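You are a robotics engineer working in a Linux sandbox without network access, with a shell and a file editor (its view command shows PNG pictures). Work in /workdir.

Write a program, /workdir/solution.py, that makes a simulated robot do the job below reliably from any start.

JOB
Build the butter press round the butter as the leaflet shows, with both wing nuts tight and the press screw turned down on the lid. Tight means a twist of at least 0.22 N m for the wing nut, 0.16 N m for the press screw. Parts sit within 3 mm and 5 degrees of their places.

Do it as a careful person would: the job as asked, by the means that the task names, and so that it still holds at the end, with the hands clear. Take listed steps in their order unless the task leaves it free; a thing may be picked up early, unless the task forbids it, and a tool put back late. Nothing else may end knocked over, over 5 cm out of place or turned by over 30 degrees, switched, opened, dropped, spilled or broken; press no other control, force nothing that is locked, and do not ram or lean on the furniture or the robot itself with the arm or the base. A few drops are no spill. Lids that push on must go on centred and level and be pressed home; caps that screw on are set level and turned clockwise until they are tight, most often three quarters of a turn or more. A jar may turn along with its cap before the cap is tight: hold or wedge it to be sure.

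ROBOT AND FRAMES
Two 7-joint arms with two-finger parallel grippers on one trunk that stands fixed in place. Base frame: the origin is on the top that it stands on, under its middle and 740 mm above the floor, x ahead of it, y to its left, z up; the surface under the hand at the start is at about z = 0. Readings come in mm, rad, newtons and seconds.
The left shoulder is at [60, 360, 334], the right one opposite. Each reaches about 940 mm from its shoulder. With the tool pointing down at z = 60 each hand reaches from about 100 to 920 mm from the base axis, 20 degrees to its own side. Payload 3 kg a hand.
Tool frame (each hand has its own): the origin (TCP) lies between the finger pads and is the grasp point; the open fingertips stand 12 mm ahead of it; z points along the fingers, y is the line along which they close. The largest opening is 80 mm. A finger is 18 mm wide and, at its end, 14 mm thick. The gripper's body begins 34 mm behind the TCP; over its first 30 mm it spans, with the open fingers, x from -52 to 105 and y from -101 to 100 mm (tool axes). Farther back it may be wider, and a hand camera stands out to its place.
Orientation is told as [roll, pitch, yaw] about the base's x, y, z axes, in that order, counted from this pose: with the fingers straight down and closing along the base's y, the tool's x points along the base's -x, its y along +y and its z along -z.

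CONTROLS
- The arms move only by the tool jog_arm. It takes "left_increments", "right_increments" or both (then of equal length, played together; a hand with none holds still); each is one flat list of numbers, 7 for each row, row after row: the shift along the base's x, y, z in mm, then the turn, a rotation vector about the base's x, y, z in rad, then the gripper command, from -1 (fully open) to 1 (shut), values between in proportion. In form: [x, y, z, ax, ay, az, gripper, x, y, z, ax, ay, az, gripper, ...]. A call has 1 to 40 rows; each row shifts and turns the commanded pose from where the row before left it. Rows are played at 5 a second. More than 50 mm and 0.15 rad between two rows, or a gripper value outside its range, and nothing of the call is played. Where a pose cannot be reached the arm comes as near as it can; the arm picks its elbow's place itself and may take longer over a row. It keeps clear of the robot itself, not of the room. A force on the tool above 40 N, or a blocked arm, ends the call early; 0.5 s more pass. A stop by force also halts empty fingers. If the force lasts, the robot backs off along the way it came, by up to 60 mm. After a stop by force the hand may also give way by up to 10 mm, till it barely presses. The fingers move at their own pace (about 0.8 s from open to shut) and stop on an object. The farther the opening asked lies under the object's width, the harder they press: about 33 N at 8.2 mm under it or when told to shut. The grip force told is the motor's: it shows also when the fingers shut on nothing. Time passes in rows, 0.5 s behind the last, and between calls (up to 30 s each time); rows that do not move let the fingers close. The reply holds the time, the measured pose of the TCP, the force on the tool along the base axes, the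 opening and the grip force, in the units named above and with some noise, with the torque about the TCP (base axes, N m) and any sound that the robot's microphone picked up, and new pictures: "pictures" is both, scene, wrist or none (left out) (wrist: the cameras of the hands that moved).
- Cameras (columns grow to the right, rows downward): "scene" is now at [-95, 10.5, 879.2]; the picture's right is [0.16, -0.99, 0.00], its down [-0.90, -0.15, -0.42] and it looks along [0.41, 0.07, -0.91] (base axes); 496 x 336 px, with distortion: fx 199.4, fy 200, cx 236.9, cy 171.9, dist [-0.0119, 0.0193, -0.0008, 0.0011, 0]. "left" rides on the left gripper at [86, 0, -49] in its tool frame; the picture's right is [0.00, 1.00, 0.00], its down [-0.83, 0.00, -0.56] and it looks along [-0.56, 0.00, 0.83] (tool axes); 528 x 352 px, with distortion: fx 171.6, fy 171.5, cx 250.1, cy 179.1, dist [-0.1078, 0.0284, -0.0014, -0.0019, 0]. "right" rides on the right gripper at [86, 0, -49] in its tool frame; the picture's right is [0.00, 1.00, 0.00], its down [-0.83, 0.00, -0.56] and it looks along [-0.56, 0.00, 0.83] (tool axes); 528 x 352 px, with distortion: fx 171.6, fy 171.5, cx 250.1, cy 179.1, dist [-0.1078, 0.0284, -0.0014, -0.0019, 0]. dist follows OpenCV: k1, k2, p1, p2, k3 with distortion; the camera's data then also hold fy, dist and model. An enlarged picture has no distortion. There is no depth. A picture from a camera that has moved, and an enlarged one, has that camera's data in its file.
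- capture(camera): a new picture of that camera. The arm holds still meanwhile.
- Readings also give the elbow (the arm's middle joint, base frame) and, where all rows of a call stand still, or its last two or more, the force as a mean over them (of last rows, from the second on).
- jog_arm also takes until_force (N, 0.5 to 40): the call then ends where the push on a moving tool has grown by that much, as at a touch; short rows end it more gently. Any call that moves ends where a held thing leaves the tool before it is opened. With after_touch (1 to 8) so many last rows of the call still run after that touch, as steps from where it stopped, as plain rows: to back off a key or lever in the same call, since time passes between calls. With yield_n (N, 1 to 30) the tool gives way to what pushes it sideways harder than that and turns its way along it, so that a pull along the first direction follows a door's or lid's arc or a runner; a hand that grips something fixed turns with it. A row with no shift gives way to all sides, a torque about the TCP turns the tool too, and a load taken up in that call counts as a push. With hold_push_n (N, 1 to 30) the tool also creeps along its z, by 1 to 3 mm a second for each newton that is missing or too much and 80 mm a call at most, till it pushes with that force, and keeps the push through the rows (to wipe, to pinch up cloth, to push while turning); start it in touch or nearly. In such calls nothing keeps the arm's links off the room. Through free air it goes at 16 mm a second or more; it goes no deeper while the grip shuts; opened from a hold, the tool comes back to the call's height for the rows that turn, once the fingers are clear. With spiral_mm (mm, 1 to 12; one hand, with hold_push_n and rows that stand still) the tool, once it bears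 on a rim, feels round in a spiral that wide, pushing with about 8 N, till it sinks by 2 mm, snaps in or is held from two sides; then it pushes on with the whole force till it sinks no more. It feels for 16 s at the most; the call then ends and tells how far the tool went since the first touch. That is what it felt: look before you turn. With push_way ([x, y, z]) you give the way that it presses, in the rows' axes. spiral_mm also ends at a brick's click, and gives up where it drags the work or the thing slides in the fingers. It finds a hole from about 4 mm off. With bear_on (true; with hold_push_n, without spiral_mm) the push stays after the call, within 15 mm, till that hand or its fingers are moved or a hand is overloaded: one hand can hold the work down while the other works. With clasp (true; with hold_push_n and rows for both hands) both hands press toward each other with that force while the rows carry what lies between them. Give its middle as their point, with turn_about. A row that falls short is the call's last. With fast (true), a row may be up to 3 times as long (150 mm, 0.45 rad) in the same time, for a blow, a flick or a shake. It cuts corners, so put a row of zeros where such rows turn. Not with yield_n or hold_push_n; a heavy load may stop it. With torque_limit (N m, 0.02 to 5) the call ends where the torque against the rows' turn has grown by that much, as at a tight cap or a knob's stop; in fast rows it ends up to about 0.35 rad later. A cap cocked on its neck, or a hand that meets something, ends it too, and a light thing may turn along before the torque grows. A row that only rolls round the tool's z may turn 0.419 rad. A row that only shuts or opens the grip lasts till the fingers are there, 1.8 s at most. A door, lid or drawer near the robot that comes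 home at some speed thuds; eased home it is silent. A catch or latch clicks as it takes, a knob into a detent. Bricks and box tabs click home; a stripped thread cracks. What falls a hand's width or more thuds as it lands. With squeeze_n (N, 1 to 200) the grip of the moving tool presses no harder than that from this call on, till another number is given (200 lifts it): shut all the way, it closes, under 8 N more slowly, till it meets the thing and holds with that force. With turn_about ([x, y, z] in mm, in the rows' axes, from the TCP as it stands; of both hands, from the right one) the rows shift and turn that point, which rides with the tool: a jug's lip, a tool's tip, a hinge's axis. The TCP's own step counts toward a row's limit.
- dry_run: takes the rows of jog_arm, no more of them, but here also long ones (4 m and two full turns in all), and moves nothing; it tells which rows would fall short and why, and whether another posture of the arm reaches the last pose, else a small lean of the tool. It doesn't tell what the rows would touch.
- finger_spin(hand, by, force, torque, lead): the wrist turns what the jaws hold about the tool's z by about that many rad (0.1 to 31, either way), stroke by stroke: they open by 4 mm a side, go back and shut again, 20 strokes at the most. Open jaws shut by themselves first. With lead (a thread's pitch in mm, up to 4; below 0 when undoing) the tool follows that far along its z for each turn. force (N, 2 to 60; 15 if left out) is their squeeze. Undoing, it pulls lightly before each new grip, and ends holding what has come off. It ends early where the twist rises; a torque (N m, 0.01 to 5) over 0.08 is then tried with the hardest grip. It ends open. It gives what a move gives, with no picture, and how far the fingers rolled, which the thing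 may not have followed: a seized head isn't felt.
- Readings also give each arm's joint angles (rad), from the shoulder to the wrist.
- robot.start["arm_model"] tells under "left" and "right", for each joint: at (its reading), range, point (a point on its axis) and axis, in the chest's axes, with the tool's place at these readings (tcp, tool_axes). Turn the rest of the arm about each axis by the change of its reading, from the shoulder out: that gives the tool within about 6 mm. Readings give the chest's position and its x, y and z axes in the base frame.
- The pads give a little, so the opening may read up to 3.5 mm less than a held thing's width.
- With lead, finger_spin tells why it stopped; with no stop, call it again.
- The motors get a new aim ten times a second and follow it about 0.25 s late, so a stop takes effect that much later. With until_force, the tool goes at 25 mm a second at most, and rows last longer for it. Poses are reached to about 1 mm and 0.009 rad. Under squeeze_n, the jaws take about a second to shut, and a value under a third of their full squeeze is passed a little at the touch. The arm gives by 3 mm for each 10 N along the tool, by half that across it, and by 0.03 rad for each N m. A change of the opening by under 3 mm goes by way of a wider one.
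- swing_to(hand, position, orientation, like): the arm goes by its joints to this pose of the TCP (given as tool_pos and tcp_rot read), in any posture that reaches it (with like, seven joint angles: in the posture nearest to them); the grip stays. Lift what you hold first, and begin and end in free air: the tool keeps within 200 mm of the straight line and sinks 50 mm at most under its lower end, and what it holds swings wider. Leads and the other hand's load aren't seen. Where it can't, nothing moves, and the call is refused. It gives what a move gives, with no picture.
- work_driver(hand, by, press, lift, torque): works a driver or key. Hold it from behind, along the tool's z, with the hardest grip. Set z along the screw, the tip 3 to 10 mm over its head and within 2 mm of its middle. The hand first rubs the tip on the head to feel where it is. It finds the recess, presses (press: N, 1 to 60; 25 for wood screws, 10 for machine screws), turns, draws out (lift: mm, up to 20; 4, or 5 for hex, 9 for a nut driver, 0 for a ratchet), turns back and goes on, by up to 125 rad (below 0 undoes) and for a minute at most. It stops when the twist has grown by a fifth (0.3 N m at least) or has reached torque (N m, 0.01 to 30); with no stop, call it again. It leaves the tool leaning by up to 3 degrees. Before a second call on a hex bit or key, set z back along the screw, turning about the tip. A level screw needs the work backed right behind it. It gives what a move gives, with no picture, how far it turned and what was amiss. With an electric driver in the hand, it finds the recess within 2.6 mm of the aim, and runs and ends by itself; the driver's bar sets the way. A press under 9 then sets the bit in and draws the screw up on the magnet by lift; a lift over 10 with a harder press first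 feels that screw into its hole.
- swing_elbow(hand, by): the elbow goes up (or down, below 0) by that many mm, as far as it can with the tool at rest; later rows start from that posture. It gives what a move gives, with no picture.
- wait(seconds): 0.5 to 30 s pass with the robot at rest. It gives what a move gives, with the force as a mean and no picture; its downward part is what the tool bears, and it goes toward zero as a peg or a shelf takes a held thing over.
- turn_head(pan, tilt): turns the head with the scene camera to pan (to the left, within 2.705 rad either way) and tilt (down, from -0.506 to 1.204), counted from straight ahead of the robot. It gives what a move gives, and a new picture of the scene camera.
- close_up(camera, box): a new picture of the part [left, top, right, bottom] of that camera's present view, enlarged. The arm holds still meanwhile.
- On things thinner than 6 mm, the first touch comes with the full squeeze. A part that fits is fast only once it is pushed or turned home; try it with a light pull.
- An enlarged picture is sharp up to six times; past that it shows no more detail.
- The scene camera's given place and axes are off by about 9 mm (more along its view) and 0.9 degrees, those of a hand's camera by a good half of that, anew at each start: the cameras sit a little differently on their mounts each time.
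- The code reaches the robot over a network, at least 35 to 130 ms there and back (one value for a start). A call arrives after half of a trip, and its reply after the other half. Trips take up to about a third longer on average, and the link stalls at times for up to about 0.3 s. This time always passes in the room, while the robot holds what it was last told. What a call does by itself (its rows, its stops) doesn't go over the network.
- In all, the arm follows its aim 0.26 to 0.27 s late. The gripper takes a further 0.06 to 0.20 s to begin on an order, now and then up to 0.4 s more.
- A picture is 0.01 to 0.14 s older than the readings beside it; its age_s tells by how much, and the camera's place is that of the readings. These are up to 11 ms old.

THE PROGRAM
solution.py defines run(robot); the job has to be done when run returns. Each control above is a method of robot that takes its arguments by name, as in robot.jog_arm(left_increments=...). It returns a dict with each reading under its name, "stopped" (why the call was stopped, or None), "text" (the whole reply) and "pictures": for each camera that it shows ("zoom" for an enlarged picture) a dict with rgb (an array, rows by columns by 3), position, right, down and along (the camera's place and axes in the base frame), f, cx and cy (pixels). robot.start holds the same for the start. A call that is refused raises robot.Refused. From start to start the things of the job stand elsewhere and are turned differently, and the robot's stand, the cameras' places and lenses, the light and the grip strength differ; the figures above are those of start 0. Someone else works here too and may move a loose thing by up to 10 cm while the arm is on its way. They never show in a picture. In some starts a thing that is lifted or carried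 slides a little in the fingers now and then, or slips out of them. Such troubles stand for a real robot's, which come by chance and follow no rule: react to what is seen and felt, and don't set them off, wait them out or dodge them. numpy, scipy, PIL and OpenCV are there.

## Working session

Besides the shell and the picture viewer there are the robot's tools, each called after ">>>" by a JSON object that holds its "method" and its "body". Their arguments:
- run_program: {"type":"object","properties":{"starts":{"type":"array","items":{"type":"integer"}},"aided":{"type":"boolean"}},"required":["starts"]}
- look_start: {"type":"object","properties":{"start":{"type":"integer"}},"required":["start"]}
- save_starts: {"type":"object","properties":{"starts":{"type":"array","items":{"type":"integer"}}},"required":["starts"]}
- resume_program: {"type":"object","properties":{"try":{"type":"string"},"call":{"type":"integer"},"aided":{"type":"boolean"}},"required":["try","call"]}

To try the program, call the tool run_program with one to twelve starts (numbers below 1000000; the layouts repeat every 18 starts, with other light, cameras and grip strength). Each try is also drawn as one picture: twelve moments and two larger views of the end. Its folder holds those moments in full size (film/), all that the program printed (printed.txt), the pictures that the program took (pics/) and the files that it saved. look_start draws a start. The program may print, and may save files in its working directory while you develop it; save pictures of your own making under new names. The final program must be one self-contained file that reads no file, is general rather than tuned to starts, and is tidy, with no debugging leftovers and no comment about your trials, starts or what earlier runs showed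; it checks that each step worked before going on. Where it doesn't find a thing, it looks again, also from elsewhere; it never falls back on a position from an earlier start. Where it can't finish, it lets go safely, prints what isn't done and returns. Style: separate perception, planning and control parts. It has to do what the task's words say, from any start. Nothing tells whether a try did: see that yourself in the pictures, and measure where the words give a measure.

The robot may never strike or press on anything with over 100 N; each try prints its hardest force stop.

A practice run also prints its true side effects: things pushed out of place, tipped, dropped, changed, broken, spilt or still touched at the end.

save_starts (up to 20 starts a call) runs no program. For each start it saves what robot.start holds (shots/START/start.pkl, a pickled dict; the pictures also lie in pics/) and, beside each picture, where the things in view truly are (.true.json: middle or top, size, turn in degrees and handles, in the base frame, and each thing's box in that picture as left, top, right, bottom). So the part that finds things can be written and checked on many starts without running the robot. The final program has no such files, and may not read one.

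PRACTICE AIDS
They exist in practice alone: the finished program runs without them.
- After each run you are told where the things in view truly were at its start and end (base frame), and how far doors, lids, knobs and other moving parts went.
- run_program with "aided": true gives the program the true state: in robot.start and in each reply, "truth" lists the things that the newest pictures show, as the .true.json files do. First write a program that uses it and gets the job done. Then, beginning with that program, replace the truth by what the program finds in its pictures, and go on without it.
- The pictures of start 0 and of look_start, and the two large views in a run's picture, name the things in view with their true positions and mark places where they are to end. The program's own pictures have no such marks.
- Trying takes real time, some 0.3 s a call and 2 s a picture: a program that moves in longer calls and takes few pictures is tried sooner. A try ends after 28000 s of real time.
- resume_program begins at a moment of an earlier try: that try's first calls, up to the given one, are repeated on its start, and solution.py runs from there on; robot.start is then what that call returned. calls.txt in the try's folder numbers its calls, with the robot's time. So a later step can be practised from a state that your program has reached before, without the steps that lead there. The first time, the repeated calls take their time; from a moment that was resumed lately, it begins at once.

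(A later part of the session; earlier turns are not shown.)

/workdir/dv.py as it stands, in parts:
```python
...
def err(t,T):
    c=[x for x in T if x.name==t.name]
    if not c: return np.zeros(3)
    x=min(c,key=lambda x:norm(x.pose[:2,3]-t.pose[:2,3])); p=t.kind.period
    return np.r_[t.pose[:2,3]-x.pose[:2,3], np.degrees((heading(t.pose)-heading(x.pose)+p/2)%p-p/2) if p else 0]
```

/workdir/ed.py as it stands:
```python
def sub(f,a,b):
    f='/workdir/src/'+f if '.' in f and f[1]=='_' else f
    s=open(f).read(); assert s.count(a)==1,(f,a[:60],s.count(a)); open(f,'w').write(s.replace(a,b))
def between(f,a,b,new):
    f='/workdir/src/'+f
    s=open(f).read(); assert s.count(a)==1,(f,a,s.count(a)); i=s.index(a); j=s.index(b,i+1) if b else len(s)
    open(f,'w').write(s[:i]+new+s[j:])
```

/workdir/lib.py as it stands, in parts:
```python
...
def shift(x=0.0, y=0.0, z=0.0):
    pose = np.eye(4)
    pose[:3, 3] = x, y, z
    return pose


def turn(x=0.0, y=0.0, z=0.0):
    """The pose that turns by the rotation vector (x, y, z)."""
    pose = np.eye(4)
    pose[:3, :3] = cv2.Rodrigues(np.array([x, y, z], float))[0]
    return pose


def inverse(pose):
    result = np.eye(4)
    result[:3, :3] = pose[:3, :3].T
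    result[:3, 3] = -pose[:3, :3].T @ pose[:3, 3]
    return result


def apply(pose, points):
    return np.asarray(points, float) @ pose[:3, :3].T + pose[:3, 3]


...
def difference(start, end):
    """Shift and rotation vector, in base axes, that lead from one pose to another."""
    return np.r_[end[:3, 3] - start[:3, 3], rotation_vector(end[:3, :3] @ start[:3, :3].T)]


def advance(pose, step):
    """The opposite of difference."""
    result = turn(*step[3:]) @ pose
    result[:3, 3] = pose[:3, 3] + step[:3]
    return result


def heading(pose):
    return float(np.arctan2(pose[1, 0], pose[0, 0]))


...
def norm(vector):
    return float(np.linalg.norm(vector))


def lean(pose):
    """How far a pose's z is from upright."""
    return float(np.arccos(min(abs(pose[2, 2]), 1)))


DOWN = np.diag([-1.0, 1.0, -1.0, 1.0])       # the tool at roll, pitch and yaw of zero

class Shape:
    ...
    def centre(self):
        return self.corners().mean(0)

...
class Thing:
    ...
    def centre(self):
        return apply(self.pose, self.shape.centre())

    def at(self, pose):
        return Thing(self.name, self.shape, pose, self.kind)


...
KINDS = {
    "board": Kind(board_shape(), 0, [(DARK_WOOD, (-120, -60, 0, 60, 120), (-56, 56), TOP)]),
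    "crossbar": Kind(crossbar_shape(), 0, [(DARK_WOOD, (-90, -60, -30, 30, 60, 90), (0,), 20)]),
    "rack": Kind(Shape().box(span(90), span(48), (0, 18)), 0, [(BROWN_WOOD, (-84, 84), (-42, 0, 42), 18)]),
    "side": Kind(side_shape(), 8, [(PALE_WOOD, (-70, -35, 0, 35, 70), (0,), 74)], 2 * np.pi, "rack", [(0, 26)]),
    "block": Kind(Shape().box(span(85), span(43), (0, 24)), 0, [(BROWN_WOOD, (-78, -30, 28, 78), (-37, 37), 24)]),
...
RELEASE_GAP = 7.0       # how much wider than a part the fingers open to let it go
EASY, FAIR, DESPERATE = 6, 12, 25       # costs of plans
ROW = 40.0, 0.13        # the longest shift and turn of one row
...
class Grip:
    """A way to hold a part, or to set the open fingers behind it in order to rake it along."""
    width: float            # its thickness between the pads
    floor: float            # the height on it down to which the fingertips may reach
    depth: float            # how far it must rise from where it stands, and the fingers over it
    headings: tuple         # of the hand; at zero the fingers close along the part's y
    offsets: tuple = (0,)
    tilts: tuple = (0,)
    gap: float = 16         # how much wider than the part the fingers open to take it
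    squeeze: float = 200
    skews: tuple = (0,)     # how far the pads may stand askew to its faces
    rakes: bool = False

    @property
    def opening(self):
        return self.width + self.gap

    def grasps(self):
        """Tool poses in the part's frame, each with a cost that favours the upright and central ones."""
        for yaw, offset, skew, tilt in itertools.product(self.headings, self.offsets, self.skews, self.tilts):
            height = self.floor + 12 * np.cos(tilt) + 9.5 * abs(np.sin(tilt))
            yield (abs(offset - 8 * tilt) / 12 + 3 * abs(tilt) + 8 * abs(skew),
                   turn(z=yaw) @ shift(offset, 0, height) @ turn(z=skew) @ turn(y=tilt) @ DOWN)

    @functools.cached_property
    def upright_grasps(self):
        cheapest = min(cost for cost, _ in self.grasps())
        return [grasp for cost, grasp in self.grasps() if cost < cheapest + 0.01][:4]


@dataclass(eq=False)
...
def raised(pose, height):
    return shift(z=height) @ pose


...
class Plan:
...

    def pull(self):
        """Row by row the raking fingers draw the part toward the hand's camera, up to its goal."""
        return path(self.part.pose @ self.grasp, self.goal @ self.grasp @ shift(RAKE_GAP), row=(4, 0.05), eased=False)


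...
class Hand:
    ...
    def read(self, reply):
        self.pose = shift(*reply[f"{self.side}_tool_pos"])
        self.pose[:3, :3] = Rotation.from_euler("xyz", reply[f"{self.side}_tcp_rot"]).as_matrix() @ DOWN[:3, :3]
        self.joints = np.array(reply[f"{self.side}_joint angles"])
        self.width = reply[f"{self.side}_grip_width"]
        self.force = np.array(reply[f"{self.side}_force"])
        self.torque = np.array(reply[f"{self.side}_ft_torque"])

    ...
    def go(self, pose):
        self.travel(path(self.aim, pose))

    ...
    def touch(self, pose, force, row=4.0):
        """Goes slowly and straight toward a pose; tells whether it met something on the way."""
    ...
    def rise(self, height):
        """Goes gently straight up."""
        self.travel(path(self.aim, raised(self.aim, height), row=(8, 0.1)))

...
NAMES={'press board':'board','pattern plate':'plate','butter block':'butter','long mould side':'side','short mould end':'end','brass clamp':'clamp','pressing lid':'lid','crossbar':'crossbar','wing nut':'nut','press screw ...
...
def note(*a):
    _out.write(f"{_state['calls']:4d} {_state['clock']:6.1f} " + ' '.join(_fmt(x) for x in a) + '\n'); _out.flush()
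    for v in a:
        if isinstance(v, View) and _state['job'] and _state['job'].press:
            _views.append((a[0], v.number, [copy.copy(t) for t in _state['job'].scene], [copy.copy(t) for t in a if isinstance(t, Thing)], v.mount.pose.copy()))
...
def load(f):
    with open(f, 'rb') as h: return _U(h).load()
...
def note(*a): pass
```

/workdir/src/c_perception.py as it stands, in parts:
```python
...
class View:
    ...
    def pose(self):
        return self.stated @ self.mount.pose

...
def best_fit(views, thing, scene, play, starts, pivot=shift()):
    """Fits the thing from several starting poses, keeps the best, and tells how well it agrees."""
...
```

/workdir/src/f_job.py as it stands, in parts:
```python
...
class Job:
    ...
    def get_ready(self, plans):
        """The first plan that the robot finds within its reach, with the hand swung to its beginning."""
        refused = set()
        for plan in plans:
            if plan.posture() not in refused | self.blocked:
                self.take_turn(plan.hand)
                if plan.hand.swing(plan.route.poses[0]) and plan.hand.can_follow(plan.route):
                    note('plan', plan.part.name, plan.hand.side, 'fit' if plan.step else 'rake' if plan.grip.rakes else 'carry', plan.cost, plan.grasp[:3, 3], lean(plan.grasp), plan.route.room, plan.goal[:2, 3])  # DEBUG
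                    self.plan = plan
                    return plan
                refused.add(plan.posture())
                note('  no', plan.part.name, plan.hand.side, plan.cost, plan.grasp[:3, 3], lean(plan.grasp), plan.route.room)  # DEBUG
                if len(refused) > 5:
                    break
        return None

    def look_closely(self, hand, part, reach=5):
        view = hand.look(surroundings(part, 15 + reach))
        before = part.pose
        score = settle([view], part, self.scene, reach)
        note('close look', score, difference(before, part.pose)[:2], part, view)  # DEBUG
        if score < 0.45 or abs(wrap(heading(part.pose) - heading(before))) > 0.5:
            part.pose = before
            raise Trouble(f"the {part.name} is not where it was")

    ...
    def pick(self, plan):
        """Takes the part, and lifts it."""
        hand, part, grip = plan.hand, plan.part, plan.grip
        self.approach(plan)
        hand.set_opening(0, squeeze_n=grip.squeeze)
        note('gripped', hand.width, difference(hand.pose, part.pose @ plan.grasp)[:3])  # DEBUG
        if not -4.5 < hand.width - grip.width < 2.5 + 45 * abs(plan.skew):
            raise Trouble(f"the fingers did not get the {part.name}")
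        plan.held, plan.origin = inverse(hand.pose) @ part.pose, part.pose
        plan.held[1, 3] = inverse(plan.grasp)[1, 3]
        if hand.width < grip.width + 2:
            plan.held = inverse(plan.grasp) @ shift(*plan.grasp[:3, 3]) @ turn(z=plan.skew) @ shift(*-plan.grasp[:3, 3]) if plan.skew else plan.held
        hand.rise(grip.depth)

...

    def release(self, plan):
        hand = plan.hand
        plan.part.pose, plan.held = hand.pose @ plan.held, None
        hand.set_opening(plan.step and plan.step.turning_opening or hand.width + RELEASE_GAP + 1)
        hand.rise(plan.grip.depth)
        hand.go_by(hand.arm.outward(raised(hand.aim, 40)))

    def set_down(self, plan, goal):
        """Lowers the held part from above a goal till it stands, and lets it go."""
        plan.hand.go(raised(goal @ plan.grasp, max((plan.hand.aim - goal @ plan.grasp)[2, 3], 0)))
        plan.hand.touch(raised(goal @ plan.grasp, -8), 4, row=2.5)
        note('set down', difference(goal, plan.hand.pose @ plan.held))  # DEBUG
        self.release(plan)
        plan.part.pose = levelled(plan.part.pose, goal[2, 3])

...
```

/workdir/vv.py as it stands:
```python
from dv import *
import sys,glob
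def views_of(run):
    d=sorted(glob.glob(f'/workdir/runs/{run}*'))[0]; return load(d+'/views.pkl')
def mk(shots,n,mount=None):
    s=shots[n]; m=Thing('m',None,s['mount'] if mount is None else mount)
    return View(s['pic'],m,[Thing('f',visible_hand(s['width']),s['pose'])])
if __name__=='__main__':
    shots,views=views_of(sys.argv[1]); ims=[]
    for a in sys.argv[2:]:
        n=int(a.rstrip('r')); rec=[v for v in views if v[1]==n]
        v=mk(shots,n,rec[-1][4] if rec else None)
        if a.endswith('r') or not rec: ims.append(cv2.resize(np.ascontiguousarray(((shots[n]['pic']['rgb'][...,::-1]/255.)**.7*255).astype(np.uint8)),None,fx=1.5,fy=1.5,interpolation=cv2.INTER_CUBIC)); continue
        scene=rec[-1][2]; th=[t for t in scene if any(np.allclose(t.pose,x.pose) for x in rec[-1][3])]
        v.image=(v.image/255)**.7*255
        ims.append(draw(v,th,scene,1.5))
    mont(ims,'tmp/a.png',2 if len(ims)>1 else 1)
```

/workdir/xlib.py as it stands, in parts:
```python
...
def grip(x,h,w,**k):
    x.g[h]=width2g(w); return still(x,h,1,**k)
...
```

```bash
cd /workdir && python - <<'E'
from ed import *
sub('a_geometry.py','''DOWN = np.diag''','''def levelled(pose, height):
    return shift(*pose[:2, 3], height) @ turn(z=heading(pose))


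DOWN = np.diag''')
sub('b_kit.py','''    def at(self, pose):''','''    def surroundings(self, margin):
        """The corners of a box that leaves a margin round it."""
        corners = self.shape.corners()
        return apply(self.pose, corners + margin * np.sign(corners - self.shape.centre()) * [1, 1, 0.2])

    def at(self, pose):''')
sub('d_planning.py','''    def pull(self):''','''    @functools.cached_property
    def posture(self):
        """What the plans have in common that take a part with the arm in much the same way."""
        return self.hand, *(self.part.pose[:2, 3] / 20).round(), *self.grasp[:3, :3].round(2).flat

    def pull(self):''')
sub('d_planning.py','''EASY, FAIR''','''TURNING_OPENING = 56.0  # they open this far to pass round a wing nut or the knob
EASY, FAIR''')
J='f_job.py'
s=open('src/'+J).read().replace('plan.posture()','plan.posture').replace('surroundings(part, 15 + reach)','part.surroundings(15 + reach)'); open('src/'+J,'w').write(s)
sub(J,"< 2.5 + 45 * abs(plan.skew):","< 2.5 + 42 * max(grip.skews):")
between(J,'''        if hand.width < grip.width + 2:''','''        hand.rise(grip.depth)''','')
sub(J,'''    def release(self, plan):''','''    def release(self, plan, opening=0):''')
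sub(J,'''plan.step and plan.step.turning_opening or hand.width + RELEASE_GAP + 1''','''max(opening, hand.width + RELEASE_GAP, plan.grip.width + RELEASE_GAP)''')
between(J,'''    def set_down(''','''        note('set down\'''','''    def set_down(self, plan, goal, height):
        """Lowers the held part from so high above a goal till it stands, and lets it go."""
        plan.hand.go(raised(goal @ inverse(plan.held), height))
        plan.hand.touch(raised(goal @ inverse(plan.held), -8), 4, row=2.5)
''')
sub(J,"self.set_down(plan, plan.goal)","self.set_down(plan, plan.goal, plan.hover)")
sub('c_perception.py','''def overlaps(''','''def fit_held(view, part, scene, tool):
    """Fits a held part. It is taken to sit as it was gripped, unless the view shows clearly that it has slid."""
    held, slid = inverse(tool) @ part.pose, part.at(part.pose)
    spin = [0, 0, 0, 0, 0, 0.2 * (part.name in ("lid", "nut"))]      # these are held by a round stem
    starts = [tool @ shift(x, 0, z) @ turn(y=tilt) @ held for x in (-3, 0, 3) for z in (-3, 0, 3) for tilt in (-0.07, 0, 0.07)]
    others = [thing for thing in scene if thing is not part]
    firm = best_fit([view], part, others, FIRMLY_HELD + spin, [part.pose], inverse(held))
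    loose = best_fit([view], slid, others, LOOSELY_HELD + spin, starts, inverse(held))
    note('  held', firm, loose, difference(held, inverse(tool) @ part.pose), difference(held, inverse(tool) @ slid.pose))  # DEBUG
    if loose > firm + 0.05:
        part.pose = slid.pose
    return max(firm, loose)


def overlaps(''')
sub('c_perception.py','''ON_TABLE = np.array([8, 8, 0, 0, 0, 0.15])      # how far a fit may shift and turn a standing thing
''','''# How far a fit may shift and turn a standing thing, and, in the tool's axes, a held one.
ON_TABLE = np.array([8, 8, 0, 0, 0, 0.15])
FIRMLY_HELD = np.array([0.7, 0.3, 0.3, 0.003, 0.005, 0.005])
LOOSELY_HELD = np.array([3, 0.4, 3, 0.005, 0.07, 0.005])
''')
E
python build.py; cat > t9.py <<'E'
from vv import *
import lib
np.set_printoptions(precision=1,suppress=True,linewidth=200)
rows=[]
for st in sys.argv[1:]:
    shots,views=views_of(f'025_start{st}')
    for tag,n,scene,things,mount in views:
        if tag!='INHAND': continue
        part=things[0]; s=shots[n]; v=mk(shots,n,mount)
        if part.name=='screw': part.shape=KINDS['screw'].shape
        tr=[t for t in s['truth'] if NAMES.get(t['name'])==part.name]
        if not tr: continue
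        t=min(tr,key=lambda t:norm(part.centre()-t['centre']))
        T=s['pose']; err=lambda p:(inverse(T)[:3,:3]@(p.centre()-t['centre']))
        rec=[]; lib.note=lambda *a: rec.extend(a)
        others=[x for x in scene if not np.allclose(x.pose,part.pose)]
        held=inverse(T)@part.pose; e0=err(part); t0=time.time()
        fit_held(v,part,others,T)
        f=part.at(T@advance(held,rec[3])); l=part.at(T@advance(held,rec[4]))
        print(st,n,f'{part.name:8s} t{t["tilt"]} grasp',e0,f'firm {rec[1]:.2f}',err(f),f'loose {rec[2]:.2f}',err(l),f'tilt {np.degrees(lean(l.pose)):.1f}', 'LOOSE' if rec[2]>rec[1]+.05 else '',flush=True)
E
export OMP_NUM_THREADS=1; (python t9.py 103 105 100 > tmp/o1.txt & python t9.py 107 111 109 > tmp/o2.txt; wait); cat tmp/o1.txt tmp/o2.txt | sed 's/  */ /g; s/\[ /[/g; s/ \]/]/g'
```

```text
103 46 nut t0 grasp [0.3 0.6 0.1] firm 0.84 [0.2 0.5 0.] loose 0.86 [-0.8 0.5 0.3] tilt 1.6 
103 48 nut t0 grasp [0.2 0. -2.5] firm 0.55 [0.1 -0.1 -2.5] loose 0.89 [-1.7 -0. 1.2] tilt 3.5 LOOSE
103 117 butter t0 grasp [-0.6 0.6 0.5] firm 0.85 [-1. 0.3 0.6] loose 0.88 [-1.1 0.3 0.9] tilt 0.5 
103 120 butter t0 grasp [-0.8 -0.4 -0.2] firm 0.76 [-1.4 -0.1 -0.2] loose 0.79 [-1.3 -0.1 -0.1] tilt 0.5 
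103 140 clamp t3 grasp [-0.3 1.3 -0.1] firm 0.94 [-0.2 1.7 -0.1] loose 0.95 [-0.3 1.7 0.2] tilt 0.9 
103 142 clamp t3 grasp [-0.3 1.1 -0.2] firm 0.87 [-0.5 1.3 -0.1] loose 0.92 [-0.9 1.4 0.2] tilt 0.1 
103 160 side t0 grasp [-0.3 -0.1 0.3] firm 0.93 [-0.3 -0.2 0.3] loose 0.94 [-0.3 -0.2 0.3] tilt 0.1 
103 162 side t0 grasp [-0.2 0.2 0.] firm 0.94 [-0.4 0.1 0.] loose 0.94 [-0.4 0.1 0.] tilt 0.2 
103 182 plate t0 grasp [0.9 -0.2 -0.3] firm 0.93 [-0.3 -0.4 -0.2] loose 0.94 [-0.4 -0.4 -0.] tilt 0.2 
103 185 plate t0 grasp [0.3 -0.3 -0.2] firm 0.86 [-0. -0.3 0.] loose 0.88 [-0.2 -0.3 0.2] tilt 0.2 
103 204 side t0 grasp [-0.9 0.2 0.2] firm 0.92 [-0.9 0.1 0.1] loose 0.92 [-0.9 0. 0.] tilt 0.1 
103 206 side t0 grasp [-0. -0.1 -0.] firm 0.95 [0.1 0.1 0.] loose 0.95 [0.1 0.1 0.1] tilt 0.1 
103 224 end t1 grasp [-0.2 1.1 -0.3] firm 0.91 [-0. 1.4 -0.2] loose 0.98 [1.2 1.4 -0.3] tilt 1.6 LOOSE
103 226 end t2 grasp [-0.2 0.8 0.3] firm 0.83 [-0.2 1.4 0.3] loose 0.92 [0.1 1.7 -0.2] tilt 0.7 LOOSE
103 269 clamp t1 grasp [-0.5 0.8 -0.3] firm 0.80 [-0.6 1.1 -0.3] loose 0.87 [-0.7 1.3 -0.] tilt 1.1 LOOSE
103 271 clamp t1 grasp [-1. -0. -0.] firm 0.75 [-1. 0.2 0.1] loose 0.84 [-2.7 0.2 2.9] tilt 6.6 LOOSE
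103 287 end t5 grasp [2.5 0.3 -1.6] firm 0.75 [2.4 0.9 -1.5] loose 0.88 [-1.5 1. -1.] tilt 6.1 LOOSE
103 290 end t4 grasp [2.2 0.1 -1.3] firm 0.72 [2.3 0.6 -1.2] loose 0.93 [-1.4 0.8 -0.2] tilt 5.1 LOOSE
103 306 screw t0 grasp [0.7 -0.2 -0.5] firm 0.51 [0.7 -0.4 -0.6] loose 0.68 [0.3 -0.5 1.2] tilt 2.0 LOOSE
103 308 screw t0 grasp [0.8 -0.4 -0.7] firm 0.46 [1. -0.4 -0.8] loose 0.56 [0.4 -0.3 -3.3] tilt 5.0 LOOSE
103 327 nut t0 grasp [0. 0.1 0.5] firm 0.85 [-0.1 0.1 0.5] loose 0.88 [-0.2 0.1 0.6] tilt 3.2 
103 329 nut t0 grasp [-0. 0. 0.] firm 0.80 [0.2 -0.2 0.1] loose 0.85 [-1. -0.2 0.8] tilt 3.0 
105 46 side t1 grasp [0.2 0.2 -0.2] firm 0.83 [0.4 0.4 -0.2] loose 0.90 [0.4 0.6 -0.5] tilt 0.2 LOOSE
105 49 side t1 grasp [-0.5 0.7 -0.1] firm 0.80 [-0.6 0.8 -0.1] loose 0.81 [-0.5 0.7 -0.4] tilt 0.3 
105 68 clamp t1 grasp [0.2 -0.4 0.2] firm 0.81 [0.2 -0.3 0.3] loose 0.83 [0.7 -0.3 -1.1] tilt 0.3 
105 70 clamp t0 grasp [-0. 0.2 -0.4] firm 0.83 [-0. 0.5 -0.3] loose 0.87 [-0.7 0.6 -0.3] tilt 3.0 
105 88 side t0 grasp [0.3 0.1 -4.3] firm 0.72 [0.3 0.5 -4.2] loose 0.94 [0.3 0.8 -0.8] tilt 0.2 LOOSE
105 90 side t0 grasp [0. 0.5 -4.3] firm 0.73 [0.2 0.7 -4.3] loose 0.95 [0. 1.1 -0.9] tilt 0.2 LOOSE
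105 110 end t0 grasp [-0.2 -0.2 -0.4] firm 0.81 [-0.4 -0.2 -0.3] loose 0.96 [3.2 -0.3 -0.8] tilt 2.5 LOOSE
105 113 end t0 grasp [0.1 -0.9 -0.] firm 0.74 [-0.1 -0.9 -0.] loose 0.94 [3.5 -0.9 -0.5] tilt 2.6 LOOSE
105 128 clamp t1 grasp [0.2 0.7 -0.2] firm 0.78 [0.5 0.9 -0.2] loose 0.80 [0.8 1. -1.2] tilt 1.1 
105 130 clamp t4 grasp [1.9 0.5 -0.3] firm 0.82 [1.4 0.5 -0.4] loose 0.87 [0.2 0.7 0.2] tilt 4.8 
105 145 end t3 grasp [2.2 0.5 -0.5] firm 0.84 [1.5 0.3 -0.5] loose 0.97 [0.9 0.4 -0.6] tilt 3.2 LOOSE
105 200 crossbar t0 grasp [-0.2 0.1 1.5] firm 0.75 [-0.5 0.4 1.4] loose 0.82 [0. 0.5 0.7] tilt 1.6 LOOSE
105 202 crossbar t0 grasp [-0.3 0.5 1.1] firm 0.74 [-0.1 0.8 1.2] loose 0.80 [0.7 1. 0.6] tilt 0.1 LOOSE
105 267 lid t0 grasp [-0.4 0.2 0.2] firm 0.75 [-0.7 -0. 0.1] loose 0.76 [-0.7 -0. -0.2] tilt 0.3 
105 269 lid t0 grasp [-0. -1. -0.4] firm 0.69 [-0.5 -0.7 -0.4] loose 0.73 [-1.1 -1. 0.5] tilt 1.1 
100 50 end t1 grasp [-0. -1.3 0.6] firm 0.89 [-0.3 -1.3 0.5] loose 0.95 [4.7 -1.3 2.] tilt 1.6 LOOSE
100 53 end t1 grasp [-0.1 -0.9 0.2] firm 0.93 [-0.4 -1. 0.1] loose 0.93 [-1.5 -1. 1.8] tilt 0.3 
100 72 clamp t1 grasp [-0.1 -0.2 0.1] firm 0.88 [-0.1 0.1 0.] loose 0.91 [0.2 0.1 -0.5] tilt 0.1 
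100 74 clamp t1 grasp [-0.4 -0.4 0.5] firm 0.93 [-0.4 -0.4 0.5] loose 0.94 [-0.3 -0.4 0.3] tilt 0.2 
100 89 nut t0 grasp [0.5 -0.2 0.1] firm 0.80 [0.7 -0.5 0.1] loose 0.84 [-1.1 -0.6 1.8] tilt 0.5 
100 91 nut t0 grasp [0. -0.1 -0.2] firm 0.77 [0.1 -0.3 -0.1] loose 0.81 [-1.8 -0.4 1.3] tilt 2.5 
100 114 plate t0 grasp [-1.6 0.2 0.5] firm 0.91 [-1.8 0.1 0.2] loose 0.93 [-1.6 0.1 -0.1] tilt 0.2 
100 117 plate t0 grasp [-0.6 -0.3 0.1] firm 0.85 [-0.7 -0.2 0.1] loose 0.86 [-1.5 0.2 1.1] tilt 0.5 
100 132 clamp t2 grasp [0.5 0.1 -0.2] firm 0.88 [0.4 -0. -0.3] loose 0.89 [-0.6 -0.1 0.8] tilt 3.3 
100 135 clamp t1 grasp [-0.1 -0.6 0.1] firm 0.80 [-0.4 -0.7 0.1] loose 0.88 [-1.5 -0.8 0.5] tilt 3.4 LOOSE
100 157 lid t0 grasp [0.3 -0.6 0.5] firm 0.75 [-0.2 -1. 0.4] loose 0.77 [-0.2 -1. 0.3] tilt 0.4 
100 159 lid t0 grasp [0.1 -0.6 -0.1] firm 0.75 [-0.2 -1.1 -0.3] loose 0.77 [-0.3 -1.1 -0.4] tilt 1.1 
100 176 butter t0 grasp [-0.4 -0.6 0.2] firm 0.71 [-0.6 -0.9 0.2] loose 0.77 [-0.8 -1. 0.2] tilt 1.8 LOOSE
100 180 butter t0 grasp [-0.9 -0.2 0.3] firm 0.53 [-1.2 -0.4 0.3] loose 0.67 [-1.9 -0.4 1.3] tilt 3.9 LOOSE
100 196 side t0 grasp [-0.3 -0.2 -0.4] firm 0.93 [-0.3 -0.3 -0.5] loose 0.95 [-0.2 -0.3 -0.8] tilt 0.1 
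100 198 side t0 grasp [0.2 0.3 -0.2] firm 0.91 [0.3 0.1 -0.3] loose 0.92 [0.5 -0. -0.7] tilt 0.2 
100 263 end t1 grasp [-0.3 -0.2 -0.4] firm 0.95 [-0.6 -0.3 -0.5] loose 0.97 [-1.2 -0.3 -1.1] tilt 2.8 
100 266 end t1 grasp [-0.4 -0. -0.1] firm 0.93 [-0.4 -0. -0.1] loose 0.95 [0.3 -0. -0.9] tilt 0.3 
100 287 side t1 grasp [0.1 0.4 0.6] firm 0.93 [-0.1 0.5 0.5] loose 0.94 [-0. 0.4 0.3] tilt 0.3 
100 290 side t1 grasp [0.3 0.8 0.2] firm 0.91 [0.4 0.5 0.1] loose 0.93 [0.5 0.3 -0.4] tilt 0.5 
107 51 screw t1 grasp [1.2 -0.9 -0.5] firm 0.52 [1.8 -0.9 -0.3] loose 0.64 [-2.1 -0.9 1.9] tilt 1.9 LOOSE
107 53 screw t1 grasp [1.6 -0. -0.9] firm 0.46 [1.8 -0.1 -0.7] loose 0.55 [3.9 -0.1 -2.] tilt 5.6 LOOSE
107 68 clamp t1 grasp [-1.1 -0.6 -0.3] firm 0.86 [-0.9 -0.5 -0.3] loose 0.89 [-1. -0.5 0.8] tilt 3.3 
107 70 clamp t1 grasp [-0.5 0.1 0.] firm 0.81 [-0.5 0.3 -0.] loose 0.89 [-0.8 0.4 1.5] tilt 4.7 LOOSE
107 88 side t0 grasp [-0.9 -0.2 0.6] firm 0.90 [-0.9 -0. 0.4] loose 0.92 [-0.8 0. -0.] tilt 0.2 
107 90 side t0 grasp [-0.5 0.2 -0.3] firm 0.92 [-0.7 0.3 -0.6] loose 0.94 [-0.6 0.3 -0.9] tilt 0.1 
107 138 end t0 grasp [-1.2 -0.2 -0.4] firm 0.93 [-0.9 -0.1 -0.4] loose 0.97 [-0.1 -0.1 -0.8] tilt 0.1 
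107 140 end t0 grasp [-1.2 -0.8 -0.3] firm 0.90 [-1.1 -0.9 -0.3] loose 0.95 [-3. -0.9 -0.6] tilt 3.9 
107 155 end t1 grasp [-1.5 0.3 -0.5] firm 0.92 [-1.2 0.3 -0.5] loose 0.97 [1.2 0.3 0.8] tilt 4.7 
107 157 end t1 grasp [-1.1 0.7 0.1] firm 0.91 [-1.1 0.6 0.1] loose 0.93 [-2.4 0.6 -0.2] tilt 3.0 
107 232 clamp t3 grasp [0.7 0.5 -1.1] firm 0.86 [0. 0.5 -1.1] loose 0.96 [-1. 0.5 1.1] tilt 3.3 LOOSE
107 234 clamp t3 grasp [0.8 0.1 -1.7] firm 0.74 [0.3 0.2 -1.7] loose 0.91 [-0.8 0.2 0.7] tilt 5.9 LOOSE
107 253 butter t0 grasp [-0.5 0.1 -0.2] firm 0.88 [-1.1 -0. -0.3] loose 0.90 [-1. -0. -0.3] tilt 0.3 
107 256 butter t0 grasp [-0.6 0. -0.1] firm 0.67 [-1.7 0.2 -0.2] loose 0.70 [-1.8 0.2 -0.1] tilt 0.6 
107 274 lid t0 grasp [-0.7 -0.4 -0.1] firm 0.77 [-0.5 -0.3 -0.3] loose 0.80 [-0.2 -0.2 -0.5] tilt 0.7 
107 276 lid t0 grasp [-0.4 0.3 -0.2] firm 0.78 [-0.1 0.3 -0.3] loose 0.80 [-0. 0.3 -0.1] tilt 1.1 
107 294 side t1 grasp [-0.8 0.9 0.] firm 0.86 [-1.2 0.9 -0.3] loose 0.91 [-1.1 0.9 -0.8] tilt 0.4 LOOSE
107 296 side t1 grasp [-0.5 0.7 0.3] firm 0.85 [-0.7 0.6 0.1] loose 0.90 [-0.6 0.5 -0.3] tilt 0.3 
111 50 plate t0 grasp [0.8 0. 0.] firm 0.93 [0.9 -0.3 0.1] loose 0.94 [0.8 -0.3 0.2] tilt 0.1 
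111 52 plate t0 grasp [0.8 0.4 -0.] firm 0.85 [0.4 -0.1 -0.] loose 0.87 [0.2 -0.2 0.1] tilt 0.7 
111 72 nut t1 grasp [0.7 -0.1 -0.4] firm 0.83 [0.3 0.1 -0.4] loose 0.85 [0.3 0.1 -0.5] tilt 2.0 
111 74 nut t0 grasp [0.5 0. -0.3] firm 0.74 [0.7 0.5 -0.2] loose 0.78 [1.6 0.6 -0.8] tilt 2.4 
111 93 clamp t3 grasp [0.5 -0.6 0.1] firm 0.74 [0.2 -1.1 0.] loose 0.91 [-1.3 -1.2 0.7] tilt 4.6 LOOSE
111 95 clamp t3 grasp [0.4 -0.4 -0.1] firm 0.68 [0.2 -0.7 -0.2] loose 0.80 [-0.1 -0.9 -0.3] tilt 1.5 LOOSE
111 110 lid t0 grasp [0.9 -0. -0.2] firm 0.66 [1.1 -0.2 -0.2] loose 0.71 [0.7 -0.3 0.6] tilt 1.0 
111 112 lid t0 grasp [0.1 -0.5 0.2] firm 0.61 [0.4 -0.8 0.3] loose 0.67 [0. -0.9 0.9] tilt 1.0 LOOSE
111 130 side t0 grasp [0.4 0.1 -4.9] firm 0.65 [0.4 0.4 -4.9] loose 0.93 [0.5 0.6 -0.5] tilt 0.1 LOOSE
111 132 side t0 grasp [0.1 -0.4 -4.6] firm 0.60 [0.2 -0.1 -4.6] loose 0.86 [0.2 0.2 -0.1] tilt 0.2 LOOSE
111 150 end t1 grasp [-0.3 -1. -0.1] firm 0.95 [0. -1.3 -0.1] loose 0.97 [0.5 -1.4 -0.7] tilt 0.2 
111 153 end t1 grasp [-0.4 -0.9 -0.7] firm 0.95 [-0.1 -1.2 -0.6] loose 0.97 [-0.2 -1.3 -0.4] tilt 0.0 
111 168 screw t2 grasp [2.4 -0.7 -1.1] firm 0.44 [2.4 -0.4 -1.] loose 0.64 [-0. 0. 0.7] tilt 4.0 LOOSE
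111 170 screw t2 grasp [2.2 -0.5 -0.7] firm 0.42 [1.8 -0.2 -0.7] loose 0.61 [-1.3 0.2 1.8] tilt 4.1 LOOSE
111 185 clamp t0 grasp [0. -0.6 0.2] firm 0.86 [-0. -1. 0.1] loose 0.93 [-0.9 -1.1 1.1] tilt 2.6 LOOSE
111 187 clamp t0 grasp [-0.5 -0.2 -0.9] firm 0.78 [-0.3 -0.6 -0.9] loose 0.88 [-1.2 -0.8 0.5] tilt 1.7 LOOSE
111 206 side t1 grasp [0.6 0.2 0.5] firm 0.89 [0.4 0.6 0.3] loose 0.92 [0.5 0.6 -0.1] tilt 0.3 
111 209 side t0 grasp [0.4 0.6 0.5] firm 0.90 [0.4 1. 0.4] loose 0.91 [0.3 1. 0.2] tilt 0.3 
111 227 end t3 grasp [2. -0. 0.3] firm 0.97 [2.1 0. 0.3] loose 0.98 [2.1 0. 0.4] tilt 0.1 
111 229 end t3 grasp [2.2 0.4 0.2] firm 0.96 [2. 0.4 0.2] loose 0.97 [1.9 0.4 0.2] tilt 0.3 
111 248 butter t0 grasp [-0.3 0.4 0.3] firm 0.81 [-0.2 0.8 0.2] loose 0.84 [-0.1 0.8 0.] tilt 0.6 
111 251 butter t0 grasp [-0.5 -0. 0.9] firm 0.53 [-0.5 -0.3 0.9] loose 0.62 [-3.9 0.3 6.] tilt 0.4 LOOSE
109 47 side t1 grasp [0.5 1. 0.7] firm 0.76 [0.4 1.2 0.6] loose 0.86 [0.8 1.4 -0.1] tilt 0.4 LOOSE
109 49 side t1 grasp [-0. 0.8 0.6] firm 0.72 [-0. 1.4 0.6] loose 0.86 [0.1 1.6 0.4] tilt 0.4 LOOSE
109 67 clamp t0 grasp [-1.1 0.3 -0.4] firm 0.87 [-1. 0.4 -0.5] loose 0.90 [-1.1 0.5 -0.1] tilt 2.4 
109 69 clamp t0 grasp [-1.3 0.3 -0.3] firm 0.88 [-1.3 0.3 -0.3] loose 0.92 [-2.4 0.3 1.5] tilt 3.6 
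109 84 end t0 grasp [-1. -0.2 -0.5] firm 0.90 [-1.3 -0.2 -0.6] loose 0.98 [0.5 -0.2 -0.] tilt 3.1 LOOSE
109 86 end t0 grasp [-1.4 -0.2 -0.4] firm 0.87 [-1.4 -0. -0.5] loose 0.95 [-3.2 0.1 -0.6] tilt 3.5 LOOSE
109 101 lid t0 grasp [-1.2 0.1 0.3] firm 0.76 [-1.5 -0.2 0.3] loose 0.78 [-1.8 -0.3 0.6] tilt 0.9 
109 103 lid t0 grasp [-0.9 -0. -0.1] firm 0.71 [-1.4 -0.4 -0.3] loose 0.73 [-1.4 -0.4 -0.3] tilt 0.3 
109 118 screw t2 grasp [0.5 0.6 0.1] firm 0.44 [1. 0.5 0.4] loose 0.52 [4.6 0.6 -1.4] tilt 5.5 LOOSE
109 120 screw t1 grasp [1.2 1.3 0.3] firm 0.42 [1.5 1.3 0.5] loose 0.54 [6.1 1. -2.] tilt 5.6 LOOSE
109 139 nut t0 grasp [1.8 -0.1 -0.4] firm 0.72 [1. 0.3 -0.5] loose 0.80 [1.6 0.6 -1.2] tilt 3.5 LOOSE
109 141 nut t0 grasp [0.8 -0.2 0.5] firm 0.69 [0.3 0.2 0.5] loose 0.80 [-2.5 0.2 2.9] tilt 4.0 LOOSE
109 179 nut t0 grasp [0.8 0.2 0.1] firm 0.77 [0.4 0.5 0.] loose 0.81 [0.2 0.7 0.2] tilt 2.8 
109 181 nut t0 grasp [0.4 -0. 0.1] firm 0.66 [0.1 0.5 0.] loose 0.80 [-1.7 0.7 1.4] tilt 2.4 LOOSE
109 196 side t1 grasp [1.1 0.3 -0.1] firm 0.74 [0.7 0.5 -0.1] loose 0.88 [0.9 1. -0.7] tilt 0.3 LOOSE
109 198 side t1 grasp [0.4 0.6 -0.] firm 0.82 [0.3 1.3 -0.1] loose 0.88 [0.3 1.3 -0.4] tilt 0.5 LOOSE
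109 213 end t0 grasp [0.1 0.2 0.8] firm 0.83 [0. 0.5 0.7] loose 0.95 [2.6 0.7 -0.] tilt 3.5 LOOSE
109 215 end t0 grasp [0.4 0.3 0.4] firm 0.87 [0.2 0.5 0.3] loose 0.95 [3. 0.6 -0.8] tilt 3.4 LOOSE
109 230 clamp t0 grasp [0.9 0. 0.] firm 0.85 [1. 0.4 -0.] loose 0.90 [0.6 0.4 -1.3] tilt 4.1 
109 232 clamp t0 grasp [0.3 -0.6 -0.2] firm 0.83 [0.5 -0.2 -0.3] loose 0.88 [0.9 -0.1 -0.5] tilt 1.3 
109 249 butter t0 grasp [0. 0.4 0.1] firm 0.54 [-0.3 0.2 0.3] loose 0.86 [0.3 1.5 -0.2] tilt 1.0 LOOSE
109 252 butter t0 grasp [0.2 -0.5 0.3] firm 0.64 [0.2 -0.1 0.3] loose 0.69 [-0.6 -0.7 2.4] tilt 0.9 
109 271 plate t0 grasp [-0.8 -0.6 0.] firm 0.96 [-0.7 -0.6 0.1] loose 0.96 [-0.8 -0.6 0.1] tilt 0.3 
109 273 plate t0 grasp [-0.5 -0.3 -0.] firm 0.89 [-0.7 -0.6 -0.] loose 0.90 [-0.8 -0.7 0.] tilt 0.1 
```

```bash
cd /workdir && cat > t9.py <<'E'
from vv import *
import lib
np.set_printoptions(precision=1,suppress=True,linewidth=200)
H={'firm':([.7,.6,.3,.003,.005,.005],[(0,0)]),
   'z':([.5,.6,4,.003,.005,.005],[(0,0),(3,0),(6,0)]),
   'tilt':([.5,.6,.3,.003,.07,.005],[(0,-.07),(0,0),(0,.07)]),
   'both':([.4,.6,3,.003,.07,.005],[(z,t) for z in (0,4) for t in (-.07,0,.07)])}
rows=[]
for st in sys.argv[2:]:
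    shots,views=views_of(f'025_start{st}')
    for tag,n,scene,things,mount in views:
        if tag!='INHAND': continue
        part=things[0]; s=shots[n]; v=mk(shots,n,mount)
        if part.name=='screw': part.shape=KINDS['screw'].shape
        tr=[t for t in s['truth'] if NAMES.get(t['name'])==part.name]
        if not tr: continue
        t=min(tr,key=lambda t:norm(part.centre()-t['centre']))
        T=s['pose']; err=lambda p:(inverse(T)[:3,:3]@(p.centre()-t['centre']))
        others=[x for x in scene if not np.allclose(x.pose,part.pose)]
        held=inverse(T)@part.pose; r=dict(st=st,n=n,name=part.name,t=t['tilt'],grasp=err(part))
        spin=[0,0,0,0,0,.2*(part.name in('lid','nut'))]
        for k,(play,starts) in H.items():
            p=part.at(part.pose); sc=best_fit([v],p,others,np.add(play,spin),[T@shift(z=z)@turn(y=a)@held for z,a in starts],inverse(held))
            r[k]=(sc,err(p),np.degrees(lean(p.pose)))
        rows.append(r)
pickle.dump(rows,open(sys.argv[1],'wb'))
E
export OMP_NUM_THREADS=1; (python t9.py tmp/h1.pkl 103 105 100 101 102 104 & python t9.py tmp/h2.pkl 107 111 109 106 108 110; wait); cat > t10.py <<'E'
import pickle,numpy as np
np.set_printoptions(precision=1,suppress=True,linewidth=200)
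R=pickle.load(open('tmp/h1.pkl','rb'))+pickle.load(open('tmp/h2.pkl','rb'))
names=sorted({r['name'] for r in R})
def stat(f):
    return ' '.join(f"{n[:4]} "+'/'.join(f'{v:.1f}' for v in np.sqrt(np.mean([np.r_[f(r)[1][[0,2]],f(r)[2]-r['t']]**2 for r in R if r['name']==n],0))) for n in names)
print('grasp',stat(lambda r:(0,r['grasp'],0)))
for k in ('firm','z','tilt','both'): print(k,stat(lambda r:r[k]))
for th in (.04,.07,.1,.14):
    print(th,stat(lambda r:max([(r['firm'][0]+th,)+r['firm'][1:],r['z'],r['tilt'],(r['both'][0]-th/2,)+r['both'][1:]],key=lambda x:x[0])))
for r in R:
    if max(r[k][0] for k in('z','tilt','both'))-r['firm'][0]>.09 or np.abs(r['grasp']).max()>2: print(r['st'],r['n'],r['name'],r['t'],r['grasp'],*[f"{k} {r[k][0]:.2f} {r[k][1][0]:.1f},{r[k][1][2]:.1f},{r[k][2]:.0f}" for k in ('firm','z','tilt','both')])
E
python t10.py
```

```text
grasp butt 0.5/0.5/0.0 clam 0.7/0.5/1.6 cros 0.3/1.0/0.0 end 1.0/0.5/1.4 lid 0.6/0.3/0.0 nut 0.6/0.6/0.2 plat 0.9/0.2/0.0 scre 1.1/0.6/1.5 side 0.4/1.4/0.7
firm butt 0.9/0.5/0.2 clam 0.6/0.5/1.5 cros 0.4/1.0/0.3 end 1.0/0.5/1.3 lid 0.8/0.3/0.2 nut 0.5/0.6/0.2 plat 0.8/0.2/0.3 scre 1.2/0.5/1.4 side 0.4/1.4/0.6
z butt 0.7/1.2/0.2 clam 0.7/0.7/1.5 cros 0.2/0.8/0.3 end 0.9/0.7/1.3 lid 0.7/0.4/0.2 nut 0.6/0.5/0.2 plat 0.8/0.2/0.3 scre 1.0/1.2/1.3 side 0.4/0.6/0.6
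tilt butt 0.8/0.5/1.0 clam 0.7/0.5/1.2 cros 0.4/0.9/0.7 end 1.5/0.6/1.8 lid 0.8/0.3/0.7 nut 0.5/0.6/3.2 plat 0.8/0.2/0.3 scre 2.9/0.7/3.7 side 0.9/1.4/1.2
both butt 0.7/0.6/1.1 clam 1.1/1.2/1.2 cros 0.3/0.8/0.9 end 1.4/0.8/1.8 lid 0.7/0.5/0.8 nut 0.6/0.5/2.4 plat 0.8/0.4/0.4 scre 2.3/1.1/3.1 side 0.4/0.7/0.6
0.04 butt 0.8/0.5/0.6 clam 0.8/0.8/1.3 cros 0.4/0.9/0.3 end 1.2/0.6/1.5 lid 0.8/0.3/0.2 nut 0.5/0.3/0.9 plat 0.8/0.2/0.3 scre 2.0/0.9/2.7 side 0.4/0.6/0.6
0.07 butt 0.8/0.5/0.4 clam 0.7/0.7/1.3 cros 0.4/1.0/0.3 end 1.1/0.6/1.3 lid 0.8/0.3/0.2 nut 0.5/0.3/0.6 plat 0.8/0.2/0.3 scre 1.7/0.8/2.3 side 0.4/0.5/0.6
0.1 butt 0.8/0.5/0.2 clam 0.7/0.7/1.3 cros 0.4/1.0/0.3 end 1.1/0.5/1.4 lid 0.8/0.3/0.2 nut 0.5/0.3/0.2 plat 0.8/0.2/0.3 scre 1.2/0.5/1.4 side 0.4/0.4/0.6
0.14 butt 0.9/0.5/0.2 clam 0.6/0.5/1.5 cros 0.4/1.0/0.3 end 1.0/0.5/1.3 lid 0.8/0.3/0.2 nut 0.5/0.3/0.2 plat 0.8/0.2/0.3 scre 1.2/0.5/1.4 side 0.4/0.4/0.6
103 48 nut 0 [ 0.2  0.  -2.5] firm 0.56 0.2,-2.5,0 z 0.84 0.2,-0.1,0 tilt 0.58 0.2,-2.4,7 both 0.87 0.1,-0.2,3
103 287 end 5 [ 2.5  0.3 -1.6] firm 0.84 2.4,-1.5,0 z 0.85 2.4,-1.4,0 tilt 0.86 0.9,-1.8,3 both 0.93 -0.9,-1.1,5
103 290 end 4 [ 2.2  0.1 -1.3] firm 0.81 2.4,-1.2,0 z 0.87 2.1,-0.6,0 tilt 0.87 3.6,-1.0,2 both 0.95 -0.9,-0.3,4
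103 306 screw 0 [ 0.7 -0.2 -0.5] firm 0.51 0.7,-0.6,0 z 0.61 0.6,2.1,0 tilt 0.61 3.0,-0.6,4 both 0.65 -0.5,1.5,2
105 88 side 0 [ 0.3  0.1 -4.3] firm 0.74 0.3,-4.2,0 z 0.94 0.3,-0.6,0 tilt 0.74 0.2,-4.2,0 both 0.94 0.3,-0.7,0
105 90 side 0 [ 0.   0.5 -4.3] firm 0.74 0.2,-4.3,0 z 0.96 -0.0,-0.9,0 tilt 0.76 -5.3,-4.7,8 both 0.96 -0.0,-0.9,0
105 113 end 0 [ 0.1 -0.9 -0. ] firm 0.74 -0.1,-0.0,0 z 0.73 0.2,0.4,0 tilt 0.85 2.6,0.4,3 both 0.88 1.8,2.5,3
105 145 end 3 [ 2.2  0.5 -0.5] firm 0.84 1.5,-0.5,0 z 0.83 1.7,-0.9,0 tilt 0.93 0.7,-0.3,3 both 0.94 0.5,0.2,3
101 59 end 1 [ 0.1 -0.1  0.3] firm 0.77 0.4,0.4,0 z 0.79 0.3,-0.7,0 tilt 0.95 1.4,0.5,2 both 0.95 1.4,0.6,2
101 61 end 1 [ 0.1 -0.3  0.4] firm 0.80 0.3,0.5,0 z 0.81 0.1,1.0,0 tilt 0.90 1.3,0.7,2 both 0.90 1.3,0.7,2
101 215 side 1 [ 0.3 -0.   0.8] firm 0.80 -0.0,0.4,0 z 0.90 0.1,-0.5,0 tilt 0.80 0.0,0.4,0 both 0.90 0.2,-0.5,0
104 47 side 0 [-0.1 -0.3 -0.3] firm 0.78 0.2,-0.6,0 z 0.88 0.3,-1.6,0 tilt 0.78 0.2,-0.6,0 both 0.88 0.3,-1.5,0
104 49 side 0 [-0.7 -0.6 -0.1] firm 0.77 -0.3,-0.4,0 z 0.87 -0.3,-1.5,0 tilt 0.76 -0.3,-0.3,0 both 0.87 -0.3,-1.5,0
104 83 side 0 [-0.3  0.7  0.1] firm 0.73 -0.1,-0.2,0 z 0.84 -0.0,-1.3,0 tilt 0.72 -0.1,-0.1,1 both 0.84 -0.0,-1.4,0
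104 156 screw 1 [-0.2 -0.3  0.1] firm 0.42 -0.3,0.1,0 z 0.42 -0.3,0.1,0 tilt 0.50 2.9,0.0,6 both 0.56 -2.0,1.0,3
104 194 butter 0 [ 0.2 -0.2  1.1] firm 0.75 -1.1,0.8,0 z 0.87 -0.2,-0.7,0 tilt 0.79 -0.8,0.7,1 both 0.89 -0.3,-0.5,0
104 197 butter 0 [0.6 0.1 1. ] firm 0.45 -0.1,0.9,0 z 0.57 0.4,-1.0,0 tilt 0.49 0.1,0.6,1 both 0.60 0.3,-0.9,2
107 234 clamp 3 [ 0.8  0.1 -1.7] firm 0.74 0.3,-1.7,0 z 0.72 0.8,1.9,0 tilt 0.84 -0.6,-1.3,2 both 0.90 -1.5,3.1,3
111 93 clamp 3 [ 0.5 -0.6  0.1] firm 0.82 0.1,0.1,0 z 0.89 0.4,-1.1,0 tilt 0.94 -0.6,-0.1,2 both 0.94 -1.0,0.2,3
111 95 clamp 3 [ 0.4 -0.4 -0.1] firm 0.70 0.2,-0.2,0 z 0.80 0.4,-0.9,0 tilt 0.82 -0.4,-0.2,2 both 0.83 -0.8,0.2,2
111 130 side 0 [ 0.4  0.1 -4.9] firm 0.66 0.4,-4.9,0 z 0.93 0.4,-0.4,0 tilt 0.66 0.4,-4.9,1 both 0.93 0.5,-0.4,0
111 132 side 0 [ 0.1 -0.4 -4.6] firm 0.60 0.1,-4.6,0 z 0.86 0.2,-0.1,0 tilt 0.61 0.0,-4.5,1 both 0.86 0.2,-0.1,0
111 168 screw 2 [ 2.4 -0.7 -1.1] firm 0.53 2.5,-0.9,0 z 0.61 2.2,-0.2,0 tilt 0.55 4.1,-1.3,4 both 0.66 0.2,0.7,4
111 170 screw 2 [ 2.2 -0.5 -0.7] firm 0.53 1.8,-0.6,0 z 0.57 2.0,0.5,0 tilt 0.59 3.8,-0.8,4 both 0.63 0.2,1.1,4
111 227 end 3 [ 2.  -0.   0.3] firm 0.98 2.1,0.3,0 z 0.97 2.1,0.4,0 tilt 0.98 2.2,0.3,0 both 0.97 2.1,0.3,0
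111 229 end 3 [2.2 0.4 0.2] firm 0.96 2.0,0.2,0 z 0.96 1.9,0.3,0 tilt 0.97 2.0,0.2,0 both 0.97 1.9,0.3,0
109 120 screw 1 [1.2 1.3 0.3] firm 0.41 1.6,0.5,0 z 0.45 1.2,1.2,0 tilt 0.51 5.0,0.1,8 both 0.49 3.8,-0.7,5
106 217 butter 0 [-0.2  0.1  0.5] firm 0.70 -1.0,0.2,0 z 0.86 -0.9,-0.8,0 tilt 0.78 -0.8,-0.1,2 both 0.87 -0.8,-0.7,0
106 240 screw 1 [-0.4  0.1  0.7] firm 0.39 -0.3,0.7,0 z 0.41 -0.3,0.8,0 tilt 0.44 -1.0,0.8,1 both 0.49 1.9,-0.8,5
108 97 screw 3 [ 0.1 -1.7 -0.2] firm 0.46 -0.0,-0.1,0 z 0.46 0.1,0.4,0 tilt 0.49 -0.3,0.1,2 both 0.56 -1.2,0.9,3
108 99 screw 3 [-0.  -1.6  0.5] firm 0.40 0.2,0.7,0 z 0.50 -0.0,2.7,0 tilt 0.48 2.7,0.5,6 both 0.54 -1.4,2.1,3
110 49 side 0 [ 0.5 -0.2 -0.2] firm 0.74 0.2,-0.3,0 z 0.86 0.6,-1.2,0 tilt 0.80 0.5,-0.5,0 both 0.85 0.6,-1.2,0
```

```bash
cd /workdir && python vv.py 025_start111 168r 168 && cp tmp/a.png tmp/b.png && python vv.py 025_start103 306r 306 && python - <<'E'
import cv2,numpy as np
a=cv2.imread('/workdir/tmp/a.png');b=cv2.imread('/workdir/tmp/b.png');cv2.imwrite('/workdir/tmp/a.png',np.vstack([b,a]))
E
```

```text
(no output)
```

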